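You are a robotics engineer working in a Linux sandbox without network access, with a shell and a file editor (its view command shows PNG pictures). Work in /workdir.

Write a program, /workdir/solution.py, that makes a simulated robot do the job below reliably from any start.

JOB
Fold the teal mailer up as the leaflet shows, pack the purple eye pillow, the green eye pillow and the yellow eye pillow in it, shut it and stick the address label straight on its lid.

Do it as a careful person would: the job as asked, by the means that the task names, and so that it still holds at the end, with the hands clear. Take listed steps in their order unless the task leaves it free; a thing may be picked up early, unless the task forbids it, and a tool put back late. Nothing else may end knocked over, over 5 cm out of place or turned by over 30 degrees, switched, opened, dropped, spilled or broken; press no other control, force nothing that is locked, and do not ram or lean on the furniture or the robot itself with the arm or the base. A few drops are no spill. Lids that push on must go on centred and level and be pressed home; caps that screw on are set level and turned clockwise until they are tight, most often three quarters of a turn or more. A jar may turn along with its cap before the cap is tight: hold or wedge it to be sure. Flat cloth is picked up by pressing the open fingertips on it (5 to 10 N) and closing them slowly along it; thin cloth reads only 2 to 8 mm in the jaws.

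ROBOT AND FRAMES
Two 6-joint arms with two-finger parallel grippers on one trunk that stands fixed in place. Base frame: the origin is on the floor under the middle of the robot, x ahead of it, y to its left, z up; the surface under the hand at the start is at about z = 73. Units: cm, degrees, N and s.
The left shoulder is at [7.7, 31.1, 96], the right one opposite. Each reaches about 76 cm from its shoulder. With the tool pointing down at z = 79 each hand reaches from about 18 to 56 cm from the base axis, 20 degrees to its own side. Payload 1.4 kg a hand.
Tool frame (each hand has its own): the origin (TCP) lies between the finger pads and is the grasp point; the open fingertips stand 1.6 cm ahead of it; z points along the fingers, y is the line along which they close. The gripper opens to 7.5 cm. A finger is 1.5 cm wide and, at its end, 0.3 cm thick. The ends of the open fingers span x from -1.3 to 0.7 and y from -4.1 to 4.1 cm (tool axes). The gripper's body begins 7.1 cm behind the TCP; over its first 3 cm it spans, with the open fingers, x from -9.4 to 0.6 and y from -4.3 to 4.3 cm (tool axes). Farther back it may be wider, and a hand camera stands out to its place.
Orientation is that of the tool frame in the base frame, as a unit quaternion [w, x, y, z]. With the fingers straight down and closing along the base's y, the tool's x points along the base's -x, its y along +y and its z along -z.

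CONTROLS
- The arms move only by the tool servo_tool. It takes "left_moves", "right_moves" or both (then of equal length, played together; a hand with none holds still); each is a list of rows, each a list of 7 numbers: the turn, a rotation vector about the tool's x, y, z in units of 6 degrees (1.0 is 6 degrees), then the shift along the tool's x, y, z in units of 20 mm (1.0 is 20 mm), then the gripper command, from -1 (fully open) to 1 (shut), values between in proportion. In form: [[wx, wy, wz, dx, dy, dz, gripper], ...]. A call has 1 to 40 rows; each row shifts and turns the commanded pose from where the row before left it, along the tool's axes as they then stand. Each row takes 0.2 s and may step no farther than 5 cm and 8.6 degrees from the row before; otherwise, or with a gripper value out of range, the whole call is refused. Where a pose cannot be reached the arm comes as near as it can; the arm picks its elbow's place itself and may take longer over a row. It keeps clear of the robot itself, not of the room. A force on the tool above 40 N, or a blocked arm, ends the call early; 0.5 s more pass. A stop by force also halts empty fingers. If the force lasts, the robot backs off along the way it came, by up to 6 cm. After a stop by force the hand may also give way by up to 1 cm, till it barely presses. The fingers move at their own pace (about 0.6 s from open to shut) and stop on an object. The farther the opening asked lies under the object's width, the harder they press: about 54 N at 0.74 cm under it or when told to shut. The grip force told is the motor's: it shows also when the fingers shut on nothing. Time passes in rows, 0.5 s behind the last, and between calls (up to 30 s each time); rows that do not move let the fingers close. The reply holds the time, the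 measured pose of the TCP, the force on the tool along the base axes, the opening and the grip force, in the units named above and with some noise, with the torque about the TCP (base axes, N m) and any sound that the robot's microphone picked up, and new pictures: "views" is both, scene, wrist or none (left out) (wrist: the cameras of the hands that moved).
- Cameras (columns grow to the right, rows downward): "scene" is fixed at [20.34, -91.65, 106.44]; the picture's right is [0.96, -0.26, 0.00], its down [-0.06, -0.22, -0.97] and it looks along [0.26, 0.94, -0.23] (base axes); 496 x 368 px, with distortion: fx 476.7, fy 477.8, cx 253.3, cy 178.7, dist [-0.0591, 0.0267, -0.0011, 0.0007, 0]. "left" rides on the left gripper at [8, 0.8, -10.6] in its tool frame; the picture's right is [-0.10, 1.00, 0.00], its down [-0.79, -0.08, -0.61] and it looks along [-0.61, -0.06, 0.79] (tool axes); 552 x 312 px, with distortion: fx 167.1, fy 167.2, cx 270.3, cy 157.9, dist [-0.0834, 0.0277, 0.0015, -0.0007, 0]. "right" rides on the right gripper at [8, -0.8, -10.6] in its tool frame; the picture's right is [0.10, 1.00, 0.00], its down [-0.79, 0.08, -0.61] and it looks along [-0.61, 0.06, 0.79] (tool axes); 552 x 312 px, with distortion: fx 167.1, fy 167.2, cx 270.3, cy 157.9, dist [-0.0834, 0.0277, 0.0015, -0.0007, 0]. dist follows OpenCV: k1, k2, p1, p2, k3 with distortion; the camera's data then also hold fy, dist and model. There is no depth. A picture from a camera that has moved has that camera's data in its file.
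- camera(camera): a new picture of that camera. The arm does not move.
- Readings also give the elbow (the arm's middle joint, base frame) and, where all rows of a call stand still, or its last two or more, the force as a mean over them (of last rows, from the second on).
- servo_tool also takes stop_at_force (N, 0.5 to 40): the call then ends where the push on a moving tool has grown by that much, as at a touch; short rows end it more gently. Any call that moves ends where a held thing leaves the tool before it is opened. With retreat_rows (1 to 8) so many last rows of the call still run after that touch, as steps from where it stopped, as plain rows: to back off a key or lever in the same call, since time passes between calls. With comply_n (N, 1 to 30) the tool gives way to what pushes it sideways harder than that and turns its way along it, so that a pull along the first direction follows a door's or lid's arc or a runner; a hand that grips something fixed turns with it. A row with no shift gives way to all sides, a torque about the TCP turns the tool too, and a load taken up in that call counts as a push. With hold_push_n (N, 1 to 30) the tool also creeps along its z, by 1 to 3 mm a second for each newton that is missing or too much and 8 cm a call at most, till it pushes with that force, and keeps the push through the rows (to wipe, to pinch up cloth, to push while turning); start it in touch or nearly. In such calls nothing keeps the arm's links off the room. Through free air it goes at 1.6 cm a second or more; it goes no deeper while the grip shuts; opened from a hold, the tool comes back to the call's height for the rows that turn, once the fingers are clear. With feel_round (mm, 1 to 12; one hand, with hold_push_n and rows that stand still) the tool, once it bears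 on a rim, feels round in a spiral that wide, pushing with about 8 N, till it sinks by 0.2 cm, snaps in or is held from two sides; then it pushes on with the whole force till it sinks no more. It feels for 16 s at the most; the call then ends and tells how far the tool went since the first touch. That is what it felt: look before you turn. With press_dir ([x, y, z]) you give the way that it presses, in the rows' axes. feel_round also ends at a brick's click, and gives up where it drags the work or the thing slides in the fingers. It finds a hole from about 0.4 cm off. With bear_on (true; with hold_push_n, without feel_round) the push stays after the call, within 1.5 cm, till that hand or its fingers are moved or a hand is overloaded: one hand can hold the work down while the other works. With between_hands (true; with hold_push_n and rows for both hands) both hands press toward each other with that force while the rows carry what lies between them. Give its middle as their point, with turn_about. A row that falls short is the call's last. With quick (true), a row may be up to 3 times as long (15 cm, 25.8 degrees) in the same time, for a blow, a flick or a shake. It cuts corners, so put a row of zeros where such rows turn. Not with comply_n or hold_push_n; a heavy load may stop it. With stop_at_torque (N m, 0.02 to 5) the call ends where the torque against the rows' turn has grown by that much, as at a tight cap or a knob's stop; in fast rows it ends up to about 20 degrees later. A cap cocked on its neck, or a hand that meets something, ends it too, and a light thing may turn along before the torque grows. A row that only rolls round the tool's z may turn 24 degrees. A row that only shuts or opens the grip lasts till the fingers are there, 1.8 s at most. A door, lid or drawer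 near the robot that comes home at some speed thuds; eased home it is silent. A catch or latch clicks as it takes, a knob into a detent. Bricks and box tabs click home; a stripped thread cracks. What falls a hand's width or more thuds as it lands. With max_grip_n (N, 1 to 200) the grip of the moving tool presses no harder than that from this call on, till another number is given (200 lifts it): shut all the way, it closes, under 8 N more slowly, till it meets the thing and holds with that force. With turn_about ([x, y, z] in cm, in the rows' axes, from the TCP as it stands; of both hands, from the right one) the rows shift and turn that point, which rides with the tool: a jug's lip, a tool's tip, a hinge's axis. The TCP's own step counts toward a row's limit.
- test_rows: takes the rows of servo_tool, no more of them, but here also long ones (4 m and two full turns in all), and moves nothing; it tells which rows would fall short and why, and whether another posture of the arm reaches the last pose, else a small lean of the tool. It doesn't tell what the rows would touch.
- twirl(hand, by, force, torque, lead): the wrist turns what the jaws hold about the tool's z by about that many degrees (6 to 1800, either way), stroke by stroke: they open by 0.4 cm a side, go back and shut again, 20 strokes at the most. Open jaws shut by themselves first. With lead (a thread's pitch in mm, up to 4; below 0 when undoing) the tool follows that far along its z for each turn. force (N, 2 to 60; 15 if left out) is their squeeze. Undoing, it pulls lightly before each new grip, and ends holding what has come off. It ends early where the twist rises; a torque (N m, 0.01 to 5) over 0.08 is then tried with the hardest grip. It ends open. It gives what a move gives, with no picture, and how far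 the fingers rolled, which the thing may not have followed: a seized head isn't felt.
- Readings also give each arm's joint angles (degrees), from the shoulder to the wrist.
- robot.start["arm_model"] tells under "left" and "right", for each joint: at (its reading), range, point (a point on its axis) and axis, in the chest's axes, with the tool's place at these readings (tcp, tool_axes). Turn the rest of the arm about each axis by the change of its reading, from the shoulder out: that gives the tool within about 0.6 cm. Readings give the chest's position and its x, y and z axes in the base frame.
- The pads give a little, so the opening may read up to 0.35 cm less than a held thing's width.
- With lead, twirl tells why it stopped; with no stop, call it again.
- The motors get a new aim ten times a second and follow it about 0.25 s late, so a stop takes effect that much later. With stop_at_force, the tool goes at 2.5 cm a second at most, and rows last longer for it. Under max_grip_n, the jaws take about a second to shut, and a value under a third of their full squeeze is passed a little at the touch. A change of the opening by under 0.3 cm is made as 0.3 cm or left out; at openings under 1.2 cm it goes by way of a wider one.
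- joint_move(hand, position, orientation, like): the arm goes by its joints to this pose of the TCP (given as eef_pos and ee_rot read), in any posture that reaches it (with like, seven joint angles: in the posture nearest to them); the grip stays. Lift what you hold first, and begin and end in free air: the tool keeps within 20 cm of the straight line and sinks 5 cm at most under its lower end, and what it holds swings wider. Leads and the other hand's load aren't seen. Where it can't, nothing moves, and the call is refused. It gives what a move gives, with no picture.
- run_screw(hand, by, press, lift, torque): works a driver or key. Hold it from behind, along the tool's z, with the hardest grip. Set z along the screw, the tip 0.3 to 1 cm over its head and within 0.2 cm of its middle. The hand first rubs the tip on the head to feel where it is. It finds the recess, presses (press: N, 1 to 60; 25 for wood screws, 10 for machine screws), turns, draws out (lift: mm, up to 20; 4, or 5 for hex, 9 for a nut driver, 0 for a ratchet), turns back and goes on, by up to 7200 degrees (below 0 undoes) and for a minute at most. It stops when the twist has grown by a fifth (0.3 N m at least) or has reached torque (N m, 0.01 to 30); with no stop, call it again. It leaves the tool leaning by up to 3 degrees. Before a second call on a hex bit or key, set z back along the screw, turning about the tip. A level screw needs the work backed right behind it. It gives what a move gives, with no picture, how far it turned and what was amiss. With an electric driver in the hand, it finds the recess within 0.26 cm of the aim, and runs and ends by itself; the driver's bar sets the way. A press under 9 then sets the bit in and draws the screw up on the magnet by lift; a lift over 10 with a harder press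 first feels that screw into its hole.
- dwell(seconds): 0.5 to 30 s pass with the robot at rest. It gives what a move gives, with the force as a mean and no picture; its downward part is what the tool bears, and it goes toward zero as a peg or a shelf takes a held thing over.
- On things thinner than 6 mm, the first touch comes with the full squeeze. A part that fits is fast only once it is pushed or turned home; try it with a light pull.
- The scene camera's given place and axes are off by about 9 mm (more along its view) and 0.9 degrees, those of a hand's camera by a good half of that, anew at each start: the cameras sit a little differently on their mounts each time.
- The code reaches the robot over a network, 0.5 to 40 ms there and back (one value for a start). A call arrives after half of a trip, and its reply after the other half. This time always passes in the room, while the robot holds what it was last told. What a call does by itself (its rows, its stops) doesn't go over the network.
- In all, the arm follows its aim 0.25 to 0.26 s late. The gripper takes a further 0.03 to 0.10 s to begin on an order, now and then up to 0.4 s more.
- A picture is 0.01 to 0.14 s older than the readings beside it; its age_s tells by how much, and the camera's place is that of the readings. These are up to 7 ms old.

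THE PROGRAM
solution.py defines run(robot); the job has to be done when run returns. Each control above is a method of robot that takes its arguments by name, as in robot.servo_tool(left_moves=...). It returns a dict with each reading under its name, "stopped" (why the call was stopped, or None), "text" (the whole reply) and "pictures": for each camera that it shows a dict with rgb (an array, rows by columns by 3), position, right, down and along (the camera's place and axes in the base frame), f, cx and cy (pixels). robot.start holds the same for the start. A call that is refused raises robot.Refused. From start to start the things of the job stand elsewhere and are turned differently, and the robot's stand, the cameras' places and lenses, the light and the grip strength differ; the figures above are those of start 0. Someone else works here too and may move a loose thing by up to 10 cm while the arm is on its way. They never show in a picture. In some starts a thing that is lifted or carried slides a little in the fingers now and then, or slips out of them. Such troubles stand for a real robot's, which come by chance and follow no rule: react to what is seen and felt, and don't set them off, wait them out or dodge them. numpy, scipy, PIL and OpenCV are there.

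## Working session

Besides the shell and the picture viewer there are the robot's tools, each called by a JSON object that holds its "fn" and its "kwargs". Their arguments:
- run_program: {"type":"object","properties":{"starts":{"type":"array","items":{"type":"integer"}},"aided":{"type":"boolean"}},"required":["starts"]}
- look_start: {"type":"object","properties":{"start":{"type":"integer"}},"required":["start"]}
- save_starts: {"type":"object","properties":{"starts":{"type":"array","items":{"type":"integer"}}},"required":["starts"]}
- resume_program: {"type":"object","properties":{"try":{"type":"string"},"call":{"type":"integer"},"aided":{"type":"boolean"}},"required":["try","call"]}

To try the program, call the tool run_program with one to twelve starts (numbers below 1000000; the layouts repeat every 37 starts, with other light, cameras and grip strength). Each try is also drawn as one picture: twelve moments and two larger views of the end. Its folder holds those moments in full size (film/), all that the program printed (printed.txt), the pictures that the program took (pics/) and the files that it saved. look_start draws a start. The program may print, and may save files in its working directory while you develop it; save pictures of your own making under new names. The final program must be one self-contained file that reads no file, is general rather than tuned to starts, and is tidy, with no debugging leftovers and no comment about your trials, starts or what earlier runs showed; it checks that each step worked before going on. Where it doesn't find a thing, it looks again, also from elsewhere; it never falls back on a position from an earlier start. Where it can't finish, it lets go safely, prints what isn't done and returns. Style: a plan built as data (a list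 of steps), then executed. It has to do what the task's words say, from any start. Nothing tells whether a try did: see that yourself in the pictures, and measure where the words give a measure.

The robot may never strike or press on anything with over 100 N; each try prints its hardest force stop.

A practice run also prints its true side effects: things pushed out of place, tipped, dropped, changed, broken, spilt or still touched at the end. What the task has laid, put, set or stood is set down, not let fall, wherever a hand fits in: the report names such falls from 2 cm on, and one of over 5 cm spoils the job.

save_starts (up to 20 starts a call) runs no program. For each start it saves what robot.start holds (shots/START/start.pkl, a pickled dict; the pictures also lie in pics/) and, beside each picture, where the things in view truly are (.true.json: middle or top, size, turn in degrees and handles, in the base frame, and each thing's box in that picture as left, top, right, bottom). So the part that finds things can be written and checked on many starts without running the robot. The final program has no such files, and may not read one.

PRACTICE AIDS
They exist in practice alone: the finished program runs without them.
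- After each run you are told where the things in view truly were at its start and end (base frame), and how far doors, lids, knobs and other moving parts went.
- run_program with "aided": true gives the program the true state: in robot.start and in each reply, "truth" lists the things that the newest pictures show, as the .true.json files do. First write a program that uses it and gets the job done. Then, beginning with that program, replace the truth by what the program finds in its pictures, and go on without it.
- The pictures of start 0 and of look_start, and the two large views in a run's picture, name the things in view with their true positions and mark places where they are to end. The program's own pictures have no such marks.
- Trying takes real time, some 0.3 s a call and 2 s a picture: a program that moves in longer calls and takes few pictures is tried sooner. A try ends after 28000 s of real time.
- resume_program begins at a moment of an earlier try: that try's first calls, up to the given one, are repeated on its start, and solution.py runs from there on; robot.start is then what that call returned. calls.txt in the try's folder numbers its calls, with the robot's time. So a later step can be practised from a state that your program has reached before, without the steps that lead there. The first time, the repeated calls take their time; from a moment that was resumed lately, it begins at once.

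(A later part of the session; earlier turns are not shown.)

```bash
cd /workdir; ls; wc -l src/*.py; cat P.py; cat solution.py | head -30
```

```text
L.sh
P.py
S.sh
__pycache__
ba.py
box.py
build.py
cal.py
cal2.py
cam.py
colfit.py
core.py
crop.py
design.py
dev.py
dp.py
dry.py
dry2.py
dryall.sh
ed.py
ex.py
fit.py
fitk.py
flat.py
kin.py
last.sh
lay.py
lg.sh
lib.py
mock.py
mont.py
old
ops.py
pics
poses.pkl
prog.py
runs
shots
show.py
solution.py
src
start0
t1.py
t2.py
t3.py
t4.py
t5.py
t6.py
t7.py
t8.py
t9.py
tab.py
tab2.py
tips.py
tt.py
v
viz.py
world.py
   126 src/1_geometry.py
   298 src/2_arms.py
   123 src/3_card.py
   267 src/4_sight.py
   115 src/5_eyes.py
   102 src/6_things.py
   275 src/7a_poses.py
   184 src/7b_moves.py
   225 src/8a_survey.py
   313 src/8b_fold.py
   190 src/8c_finish.py
    59 src/9_plan.py
  2277 total
import sys; sys.path.insert(0,'/workdir')
from dev import *
def run(robot): play(robot,attempts=2)
import sys; sys.path.insert(0,'/workdir')
from dev import *
def then(s): s.trace('bend_tuck',skip=9); s.trace('lower_lid'); s.trace('press_lid'); s.driver.wait(20); s.note('later')
def run(robot): play(robot,resume=('091_start5',630),then=then)
```

```bash
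cd /workdir; cat src/9_plan.py; cat src/8c_finish.py
```

```text
# ---------------------------------------------------------------- the plan

# Each stage has a name, its steps and the steps that take the hands off afterwards. When a step fails, the hands let go,
# the card is looked at and the stage starts anew.
PLAN = [
    ('find the things', [('survey',), ('choose_sites',)], []),
    ('clear the work place', [('clear_pillows',)], [('home', LEFT)]),
    ('lay the mailer straight',
     [('prise', RIGHT, 'right inner', (0, -3, 3), -17.9, 6.37, (-15, 0, -28, 12), (45, 50), 20), ('lay_straight',)], []),
    ('raise the back wall',
     [('prise', LEFT, 'left wing', [19.6], 9.7, 5.34, (-35, -45), [38], 11), ('raise_back',)], []),
    ('crease the back wall', [('crease_back',)], []),
    ('slide the mailer back', [('carry_by_lid',)], [('home', RIGHT)]),
    ('fold the front and the right side',
     [('clamp_front',), ('fold_ear', LEFT, 'back'), ('fold_ear', LEFT, 'front'), ('tap_back',), ('hold_ears',),
      ('fold_ear', RIGHT, 'back'), ('fold_ear', RIGHT, 'front'), ('lock_side', RIGHT)],
     [('off_side', LEFT), ('home', LEFT), ('off_side', RIGHT)]),
    ('fold the left side',
     [('take_tray', LEFT, 1.5, 1, -38, 12), ('fold_ear', LEFT, 'back'), ('fold_ear', LEFT, 'front'), ('flatten_wing',),
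      ('lock_side', LEFT)],
     [('off_side', LEFT), ('home', LEFT), ('slide_tray', 'pack', 1), ('off_side', RIGHT), ('home', RIGHT)]),
    *[(f'pack the {colour} eye pillow', [('pack', colour)], []) for colour in COLOURS],
    ('fold the flaps of the lid',
     [('home', LEFT), ('take_tray', 'lid', -1, 3, -42, 10), ('fold_tuck',), ('start_wing', LEFT), ('fold_wing', LEFT),
      ('off_side', RIGHT), ('start_wing', RIGHT), ('fold_wing', RIGHT), ('off_wing', RIGHT, 0, 2), ('crease_lid',)], []),
    ('shut the lid', [('bend_tuck',), ('lower_lid',), ('press_lid',)], []),
    ('stick the label on', [('take_label',), ('lay_label',)], []),
    ('take the hands away', [('home', *HANDS)], []),
]
ATTEMPTS = 3


def do_steps(job, steps):
    """Gives the trouble, if there is any."""
    try:
        for name, *arguments in steps:
            getattr(job, name)(*arguments)
    except (Trouble, job.driver.robot.Refused) as trouble:
        return trouble
    return None


def do_stage(job, steps, afterwards):
    """Gives the last trouble if the stage has not worked in the end."""
    trouble = do_steps(job, steps)
    for _ in range(ATTEMPTS - 1):
        trouble = trouble and do_steps(job, [('recover',), *steps])
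    return trouble or do_steps(job, afterwards) and do_steps(job, [('recover',)])


def run(robot):
    job = Job(robot)
    for i, (name, steps, afterwards) in enumerate(PLAN):
        trouble = do_stage(job, steps, afterwards)
        if trouble:
            job.give_up()
            print(f'Could not {name}: {trouble}. Not done: ' + ', '.join(name for name, *_ in PLAN[i:]) + '.')
            return
    print('The mailer is folded, packed, shut and labelled.')
# ---------------------------------------------------------------- packing, shutting and labelling

class Job(Folder):
    def __init__(self, robot):
        super().__init__(robot)
        self.packed = []

    def pack(self, colour):
        """Lay a pillow on top of those in the tray, by way of a handier place if need be."""
        for _ in range(4):
            if colour in self.packed:
                return
            self.inspect(LEFT)
            if self.transfer(colour, [stacked(self.card, len(self.packed))], 20):
                self.see_pillow(colour)
                u, v, _ = (self.blocks[colour].centre - self.card.centre) @ self.card.axes()
                self.require(abs(u) < 4 and abs(v) < 5, f'the {colour} pillow is not in the tray')
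                self.packed.append(colour)
                del self.blocks[colour]
                return
            spots = [spot for _, spot in self.parking(colour, balls_round(self.card.cloud(), 6))]
            self.transfer(colour, spots[:12:2], 55) or self.drag(colour)
        raise Trouble(f'the {colour} pillow cannot be gripped')

    def fold_tuck(self):
        if self.bent('tuck', 40):
            return
        self.approach(LEFT, lambda: tuck_grip(self.card, 0, 3, 12))
        a = max(self.card.angle['tuck'], 0)
        self.move(LEFT, tuck_grip(self.card, a, 3, 12), tuck_grip(self.card, a, 3))
        self.driver.settle(LEFT, .2)
        self.move(LEFT, tuck_grip(self.card, a).slack(), hold=4, grip=200)
        self.require_grip(LEFT, 'tuck flap')
        self.move(LEFT, *(tuck_grip(self.card, b) for b in np.linspace(a, 104, 8)[1:]), turn=25, hold=2)
        self.move(LEFT, tuck_grip(self.card, 85), tuck_grip(self.card, 70), tuck_grip(self.card, 52).slack())
        self.move(LEFT, tuck_grip(self.card, 52, 2.5), tuck_grip(self.card, 52, 2.5, 13))
        self.check(LEFT, {'tuck': 51}, 38, doubt=6)

    def start_wing(self, h):
        """Bend a wing so far that a finger can go on to push it from outside."""
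        name = f'{h} wing'
        if self.bent(name, 30):
            return
        self.approach(h, lambda: wing_grip(self.card, h, max(self.card.angle[name], 3), 3.5, 17.5))
        a = max(self.card.angle[name], 3)
        self.move(h, wing_grip(self.card, h, a, 3.5))
        self.move(h, wing_grip(self.card, h, a).slack(), hold=4, grip=20)
        self.require_grip(h, 'wing')
        self.move(h, *(wing_grip(self.card, h, b) for b in np.linspace(15, 78, 5)), turn=25, hold=2)
        self.move(h, wing_grip(self.card, h, 37).slack())
        self.move(h, wing_grip(self.card, h, 37, 2.5), wing_grip(self.card, h, 37, 2.5, 17), grip=200)
        self.expect({name: 38}, 6)

    def fold_wing(self, h):
        """Push a wing flat against the lid and take both between the fingers, while the other hand bears the push."""
        g, held = OTHER[h], self.way[OTHER[h]]
        self.approach(h, lambda: beside_lid(self.card, h, 0, 1.7, 16.5))
        ways = [behind_wing(self.card, h, a, 37) for a in (37, 48, 60, 75, 90, 105, 120, 135, 150, 160)]
        bearing = [held.but(F=held.F - way.F, T=held.T - np.cross(way.p - held.p, way.F) / 100) for way in ways]
        self.driver.move({h: ways, g: bearing}, speed=5)
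        self.driver.move({h: lid_grip(self.card, h, 0, 0), g: held}, hold=4)
        self.move(h, lid_grip(self.card, h, 0, 1.6 * (h == LEFT)), grip=200)
        self.expect({f'{h} wing': 172}, 2)
        self.require_grip(h, 'lid and its wing', .75, .35)

    def off_wing(self, h, a, gap):
        self.move(h, beside_lid(self.card, h, a, 2.1, 6.7), hold=1)
        self.move(h, beside_lid(self.card, h, a, gap, 9.2), beside_lid(self.card, h, a, gap, 15), speed=5)
        self.expect({f'{h} wing': 98})

    def crease_lid(self):
        """Bend the lid forward, and slide the box to its last site on the way back."""
        self.move(LEFT, *(lid_grip(self.card, LEFT, a) for a in (0, 10, 20, 30, 45, 58)), turn=20, hold=2)
        self.require_grip(LEFT, 'lid and its wing', .75, .35)
        self.card = self.card.copy(self.sites['shut'])
        self.move(LEFT, lid_grip(self.card, LEFT, 37, .3), lid_grip(self.card, LEFT, 29, 0), speed=6, turn=20)
        self.off_wing(LEFT, 29, 3.4)
        self.check(LEFT, {'lid': 28}, 18, doubt=5)

    def bend_tuck(self):
        """The right hand pinches the tuck flap towards the lid, against the left hand behind the box."""
        def together(*stages, speed):
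            ways = [straddle(card, *stage) for stage in stages]
            stops = [stop.but(F=-card.towards(1, 0) * max(way.F @ card.towards(1, 0) - .3, 0)) for way in ways]
            self.driver.move({LEFT: stops, RIGHT: ways}, speed=speed)

        def over():
            return straddle(self.card, self.card.angle['lid'], self.card.angle['tuck'], 3.9, -20, 7.5).slack(3 * EZ)

        self.go(LEFT, backstop(self.card).but(self.card.towards(1.5, 0, 1)))
        self.approach(RIGHT, over)
        card, stop, a = self.card, backstop(self.card), self.card.angle['lid']
        self.move(LEFT, stop)
        self.move(RIGHT, over().but(-2.4 * EZ))
        for h in HANDS:
            self.driver.settle(h)
        together((max(a, 42), 56, 3.9, -20, 7.5), (max(a, 50), 62, 3.9, -20, 7.5), (55, 72, 3.8, -20, 7.5), speed=5)
        together((56, 85, 3.7, -22), (56, 100, 3.6, -24), (56, 117, 3.5, -24), speed=4)
        self.driver.move({LEFT: stop, RIGHT: self.way[RIGHT].slack(F=-1.5 * EZ)}, hold=2)
        self.expect({'lid': 53, 'tuck': 114}, 6, {'lid': a, 'tuck': 52})

    def lower_lid(self):
        """Turn the pinched lid down until the tuck flap has gone in behind the front wall."""
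        for _ in range(5):
            self.require(self.look(RIGHT), 'the mailer is not in sight')
            self.require_bent('tuck', 102, 140)
            a = self.card.angle['lid']
            if a >= 70:
                return
            step, way = min(74 - a, 12), self.way[RIGHT]
            self.move(RIGHT, way.turned(self.card.at(6.65, 0, 6.66), rot(self.card.towards(0, -1), step)), speed=4,
                      hold=2)
            self.expect({'lid': a + .8 * step, 'tuck': self.card.angle['tuck']}, 4)
        raise Trouble('the lid does not go down')

    def press_lid(self):
        """The front finger lets the tuck flap go and the rear one pushes the lid home."""
        card, way = self.card, self.way[RIGHT]
        side, hinge = -np.sign(way.at[1]), card.at(6.65, 0, 6.66)
        way = way.but(p=way.point(tip(side * way.o / 2)), o=6, at=tip(3 * side), F=-4 * EZ)
        self.move(RIGHT, way, hold=2)
        for a, tilt, push in ((80, -22, 4), (90, -5, 5)):
            p = way.turned(hinge, rot(card.towards(0, -1), a - card.angle['lid'])).p
            self.move(RIGHT, way.but(p=p, R=straddle(card, a, 90, 3, tilt).R, F=-push * EZ), speed=4)
        self.move(RIGHT, self.way[RIGHT].but(F=-15 * EZ), hold=3)
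        self.lift(RIGHT, 8 * EZ)
        self.lift(LEFT, card.towards(1, 3, 7))
        self.expect({'tuck': 90, 'left wing': 90, 'right wing': 90}, 3, {'lid': 50, 'tuck': 55})
        self.check(RIGHT, {'lid': 90}, 86, doubt=8)

    def see_label(self):
        """Look closely at the label on its feeder; tells whether it still lies where it was thought to."""
        before = self.blocks['label']
        now = find_label(self.views(RIGHT), before.centre, 15) or self.seek('label')
        self.blocks.update(label=now, feeder=feeder_under(now))
        return norm(now.centre - before.centre) < 1.5 and abs(now.yaw - before.yaw) < 8

    def take_label(self):
        def make(swing):
            label = self.blocks['label']
            return [label_grip(label, swing, 3).but(label.R @ shift) for shift in (vec(-5, 0, 2), ZERO)]

        if RIGHT in self.held:
            return
        self.home(LEFT)
        for _ in range(4):
            margins = {swing: Arm.margin(np.array([self.arm[RIGHT].solve(w.point(), w.R) for w in (
                *make(swing), laying(self.card, swing, 33, 3), laying(self.card, swing, 6))])).min()
                for swing in (0, 15, -15, 30, -30)}
            swing = max(margins, key=lambda swing: min(margins[swing], 8))
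            self.go(RIGHT, make(swing)[0])
            if self.see_label():
                break
        far, way = make(swing)
        self.move(RIGHT, far.but(-2 * EZ), way)
        self.driver.settle(RIGHT)
        self.move(RIGHT, way.but(o=0), hold=4, grip=20)
        label = self.blocks['label']
        self.move(RIGHT, way.but(label.R @ vec(-.5, 0, 2), o=0), speed=3)
        self.move(RIGHT, way.but(label.R @ vec(-2, 0, 7), o=0), speed=6)
        self.require_grip(RIGHT, 'label', .1, .08)
        self.held[RIGHT] = swing

    def lay_label(self):
        swing = self.held[RIGHT]
        self.approach(RIGHT, lambda: laying(self.card, swing, 33, 3))
        card = self.card
        self.driver.settle(RIGHT)
        self.move(RIGHT, *(laying(card, swing, a) for a in (33, 25, 15, 6)), speed=3)

        def make(*tilts):
            return [Way(on_lid(card, 2.8), card.ori(*tilts), 0, tip())]

        tilts, _ = self.choose(LEFT, make, (0, 15, -15), (20, 0, 40), (-30, -60, -90, 60))
        way = make(*tilts)[0]
        self.go(LEFT, way.but(4 * EZ))
        self.move(LEFT, way.but(EZ), way, way.but(F=-8 * EZ))
        opened = self.way[RIGHT].but(.5 * EZ, o=1.4)
        self.move(RIGHT, opened, hold=2)
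        self.move(RIGHT, opened.but(card.towards(-5, 0, .5)), speed=3, grip=200)
        del self.held[RIGHT]
        self.lift(RIGHT, card.towards(-2, -8, 6))
        self.home(RIGHT)
        self.lift(LEFT, 1.5 * EZ)
        for u in (0, -3):
            tap = way.but(p=on_lid(card, u))
            self.move(LEFT, tap.but(1.5 * EZ), tap, tap.but(F=-8 * EZ), tap, tap.but(1.5 * EZ))
        self.lift(LEFT, 8 * EZ)
```

```bash
cd /workdir; cat dev.py; cat build.py; cat S.sh; cat L.sh
```

```text
"""Development wrapper: logging, truth comparison, resuming."""
import sys,pickle,glob,time,traceback,os
sys.path.insert(0,'/workdir')
import prog
from prog import *
np.set_printoptions(precision=1,suppress=True,linewidth=200)
TRUE={'front':'front wall','back':'back wall','lid':'lid','tuck':'tuck flap'}
for w in HANDS: TRUE.update({f'{w} front ear':w+' front ear',f'{w} back ear':w+' back ear',f'{w} outer':w+' outer wall',f'{w} top':w+' wall top',f'{w} inner':w+' inner wall',f'{w} wing':w+' lid wing'})
def short(n): return n if ' ' not in n else n[0].upper()+''.join(w[0] for w in n.split()[1:])
def log(*a):
    with open('log.txt','a') as f: print(*[round(x,2) if isinstance(x,float) else x for x in a],file=f)
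class Proxy:
    loud=30
    def __init__(s,robot,n=0): s.r=robot; s.start=robot.start; s.Refused=robot.Refused; s.n=n; s.truth={}; s.pillows=[]; s.pics=0; s.clock=robot.start['clock']; s.said=set()
    def __getattr__(s,name):
        def call(**k):
            s.n+=1; r=getattr(s.r,name)(**k); s.clock=r.get('clock',s.clock); s.pics+=len(r.get('pictures') or ()) if name=='camera' else 0
            if name=='camera':
                T=r.get('truth') or []; T=T['things'] if isinstance(T,dict) else T
                s.truth.update({t['name'].replace('teal mailer ',''):t for t in T}); s.pillows=[t for t in T if t['name']=='eye pillow']
            if r.get('stopped'): log('    STOP',r['stopped'][:70],'of',len(k.get('left_moves') or k.get('right_moves') or ()))
            for h in HANDS:
                if name=='servo_tool' and h+'_moves' in k and norm(vec(*r[h+'_ft_force']))>s.loud: log(f'    force[{s.n}]',h,vec(*r[h+'_ft_force']).round())
            for l in r['text'].split('\n'):
                if any(w in l for w in('leant','click','thud','crack','out of reach','fell short','struck')) and l not in s.said: log('    !!',l[:130]); s.said.add(l)
            return r
        return call
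class Dev(Job):
    gauge=None; extra=True
    @property
    def P(s): return s.driver.robot
    def true_place(s):
        m=s.P.truth.get('teal mailer')
        if m and s.gauge:
            e,t=s.gauge; return np.r_[e[:2]+(rot(EZ,e[2]-t[2])@vec(*(vec(*m['centre'][:2])-t[:2]),0))[:2],wrap(m['yaw']+90+e[2]-t[2])]
    def to_mine(s,p):
        e,t=s.gauge; return vec(*e[:2],0)+rot(EZ,e[2]-t[2])@(vec(*p)-vec(*t[:2],0))
    def survey(s):
        super().survey(); m=s.P.truth.get('teal mailer')
        if m: s.gauge=s.card.place(),vec(*m['centre'][:2],m['yaw']+90)
        log('   card',s.card.place(),'true',s.gauge and s.gauge[1],{n:(*b.centre[:2].round().astype(int).tolist(),round(b.yaw)) for n,b in s.blocks.items()})
    def choose_sites(s): super().choose_sites(); log('   sites',{k:v.tolist() for k,v in s.sites.items()})
    def views(s,*cams): s.P.truth={}; s.seen=super().views(*cams); return s.seen
    def look(s,*hands,aim=None):
        before,unsure,rivals=s.card,dict(s.unsure),s.rivals; t0=time.process_time(); ok=super().look(*hands,aim=aim); T=s.P.truth; tp=s.true_place(); f=prog.LAST[0]
        ang={n:T[k]['now'] for n,k in TRUE.items() if k in T}
        txt=' '.join(f'{short(n)}={ang[n]:.0f}'+(f'({s.card.angle[n]:.0f})' if abs(ang[n]-s.card.angle[n])>3.5 else '') if n in ang else f'{short(n)}=?{s.card.angle[n]:.0f}' for n in NAMES[1:] if (abs(ang[n])>3 or abs(s.card.angle[n])>3 if n in ang else not T and abs(s.card.angle[n])>3) and not(n in ang and 'top' in n or n in ang and abs(ang[n]-90)<6 and abs(s.card.angle[n]-90)<6 and n in TRAY and s.card.angle[n.split()[0]+' outer' if ' ' in n else 'left outer']>80))
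        tilt=T.get('teal mailer',{}).get('tilt',0)
        log(f'   look#{s.P.pics-len(s.seen)}',''.join(h[0] for h in hands),'' if ok else 'UNSEEN',f'{f.matched}/{f.missed}',s.card.place(),'err' if tp is not None else '',(s.card.place()-tp) if tp is not None else '',f'tilt {tilt}' if tilt>1 else '',txt,('off '+str(s.arm[aim].offset)) if aim and norm(s.arm[aim].offset)>.25 else '')
        pickle.dump(dict(card=before,rivals=rivals,unsure=unsure,after=s.card,views=[pack(v) for v in s.seen],fitted=[(v.p,v.R) for v in f.views],true=(tp,ang)),open(f'look{s.P.pics-len(s.seen):03d}.pkl','wb'))
        return ok
    def note(s,tag,*hands,cams=(SCENE,)):
        """extra pictures and the true state, without the program learning from them"""
        s.P.truth={}; n=s.P.pics
        for c in cams: s.eyes.shoot(c)
        T=s.P.truth; log(f'   note#{n}',tag,s.true_place(),T.get('teal mailer',{}).get('tilt'),' '.join(f'{short(n)}={T[k]["now"]:.0f}' for n,k in TRUE.items() if k in T and abs(T[k]['now'])>3 and not(n in TRAY and abs(T[k]['now']-90)<3)))
        for h in hands: w=s.way[h]; log('      ',h,'err',s.driver.point(h,w.at)-w.p,'rot',np.degrees(to_rotvec(s.driver.pose(h)[1]@w.R.T)),'o',s.driver.opening(h),'F',vec(*s.driver.last[h+'_ft_force']).round(),*(('q',s.driver.q(h).round()) if Arm.margin(s.driver.q(h))<10 else ()))
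    def trace(s,step,*args,cams=(SCENE,RIGHT),skip=0):
        move=s.driver.move; n=[0]
        def traced(ways,*a,**k):
            move(ways,*a,**k); n[0]+=1
            if n[0]>skip: s.note(f'{step} {n[0]}',*ways,cams=cams)
        s.driver.move=traced
        try: getattr(s,step)(*args)
        except Trouble as e: log('  TROUBLE',e)
        finally: del s.driver.move
    def gap(s,h,e):
        o=super().gap(h,e); s.gaps.append(o); return o
    def hold_down(s,*a):
        super().hold_down(*a); w=s.way[RIGHT]; log('   pin err',s.driver.point(RIGHT,w.at)-w.p)
    def pinch_up(s,h,way,*a):
        ok=super().pinch_up(h,way,*a); log('   pinch',ok,s.gaps); s.gaps=[]; return ok
    def route(s,h,goal,opening):
        v=super().route(h,goal,opening)
        if prog.LAST[1]>.3: log('   route short',prog.LAST[1])
        return v
    def see_pillow(s,c):
        ok=super().see_pillow(c); b=s.blocks[c]; t=min(s.P.pillows,key=lambda t:norm(s.to_mine(t['centre'])-b.centre),default=None) if s.gauge else None
        log(f'   pillow#{s.P.pics-1}',c,ok,b.centre,round(b.yaw),*(('err',b.centre-s.to_mine(t['centre']),round(wrap(b.yaw-t['yaw']-90,180)),'tilt',t['tilt']) if t else ())); return ok
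    def see_label(s):
        ok=super().see_label(); b=s.blocks['label']; t=s.P.truth.get('address label')
        log(f'   label#{s.P.pics-1}',ok,b.centre,round(b.yaw),*(('err',b.centre-s.to_mine(t['centre']),round(wrap(b.yaw-t['yaw']-90,180))) if t and s.gauge else ())); return ok
    def carry_pillow(s,c,way,goal): ok=super().carry_pillow(c,way,goal); log('   carried',c,way.p,'->',goal.p,ok,s.gaps); s.gaps=[]; return ok
    def latch_side(s,h):
        s.note('rolled',h,cams=(SCENE,h)); ok=super().latch_side(h); log('   latch',ok,s.gaps); s.gaps=[]; s.note('latched',cams=(SCENE,h)); return ok
    def drag(s,c): log('   drag',c); super().drag(c)
def pack(v):
    v=copy.copy(v); v.rgb=np.float16(v.rgb); v.coarse=None; return v
def unpack(v):
    v=copy.copy(v); v.rgb=np.float32(v.rgb); return v
prog.LAST=[None,0]; _track=prog.track
def track(*a): prog.LAST[0]=_track(*a); return prog.LAST[0]
prog.track=track
def dump(job,where):
    P=job.driver.robot; keep=job.driver.last; job.driver.robot=None; job.seen=None; job.driver.last={k:v for k,v in keep.items() if k not in('pictures','truth')}
    pickle.dump((job.__dict__,where),open(f'state{P.n:04d}.pkl','wb')); job.driver.robot=P; job.driver.last=keep
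def play(robot,resume=None,until=None,cls=Dev,attempts=None,then=None):
    where=(0,0); t0=time.time()
    if resume:
        d,n=resume; job=cls.__new__(cls); job.__dict__,where=pickle.load(open(glob.glob(f'/workdir/runs/{d}/state{n:04d}.pkl')[0],'rb')); job.driver.robot=Proxy(robot,n)
    else: job=cls(Proxy(robot))
    job.gaps=[]; P=job.driver.robot; job.driver.__dict__.setdefault('adrift',set()); job.__dict__.setdefault('rivals',[])
    if resume: job.driver.last=robot.start if 'left_eef_pos' in robot.start else job.driver.last
    if then: return then(job)
    for i,(name,steps,after) in enumerate(PLAN):
        if i<where[0]: continue
        if until is not None and i>until: break
        for attempt in range(attempts or ATTEMPTS):
            j=0
            try:
                if attempt: log('  RECOVER'); job.recover()
                for j,(step,*args) in enumerate(steps+after):
                    if not attempt and (i,j)<where: continue
                    dump(job,(i,j)); log(f'[{P.n}] t={P.clock:.0f} {i}.{j}',step,*[a for a in args if isinstance(a,str)]); job.gaps=[]; P.said=set()
                    getattr(job,step)(*args)
                    if job.gaps: log('   gaps',job.gaps)
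                break
            except (Trouble,robot.Refused) as e:
                log('  TROUBLE',e,job.gaps); job.extra and job.note('trouble',cams=(SCENE,*HANDS))
                if j>=len(steps): job.recover(); break
            except Exception: log(traceback.format_exc()); print('crash',name); return
        else: print('gave up:',name); log('GAVE UP',round(time.time()-t0),'s real'); return
    dump(job,(i,0)); job.extra and job.note('end',cams=(SCENE,)); log(f'[{P.n}] END t={P.clock:.0f}',round(time.time()-t0),'s real')
import glob,sys
def text(): return ''.join(open(f).read() for f in sorted(glob.glob('/workdir/src/[0-9]*.py'))).rstrip()+'\n'
t=text(); open('/workdir/prog.py','w').write(t.replace("        if best[0] > 2.5:\n","        LAST[1] = best[0]\n        if best[0] > 2.5:\n")+'LAST=[None,0]\n')
if 'final' in sys.argv: open('/workdir/solution.py','w').write(t)
# S.sh run : one line per start + troubles
for d in /workdir/runs/$1_start*; do echo "== ${d##*_}"; grep -E "^\[|TROUBLE|STOP|GAVE|Error|!!|force\[|short" $d/log.txt | awk '/^\[/{last=$0; if($0~/END/)print; next} {if(last!=""){print last; last=""} print}' | sed 's/  */ /g; s/ (the readings.*//; s/the force on the tool passed its limit at//; s/stopped in //' | cut -c1-${W:-130}; done
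# L.sh run start from-regex [n]
f=$(ls -d /workdir/runs/$1_start$2)/log.txt; sed -n "/${3:-.}/,\$p" $f | sed 's/  */ /g; s/\[ /[/g; s/-0\. /0 /g; s/ 0\. / 0 /g; s/\[0\. /[0 /g; s/-0\.\]/0]/g; s/ 0\.\]/ 0]/g' | cut -c1-${W:-170} | head -${4:-300}
```

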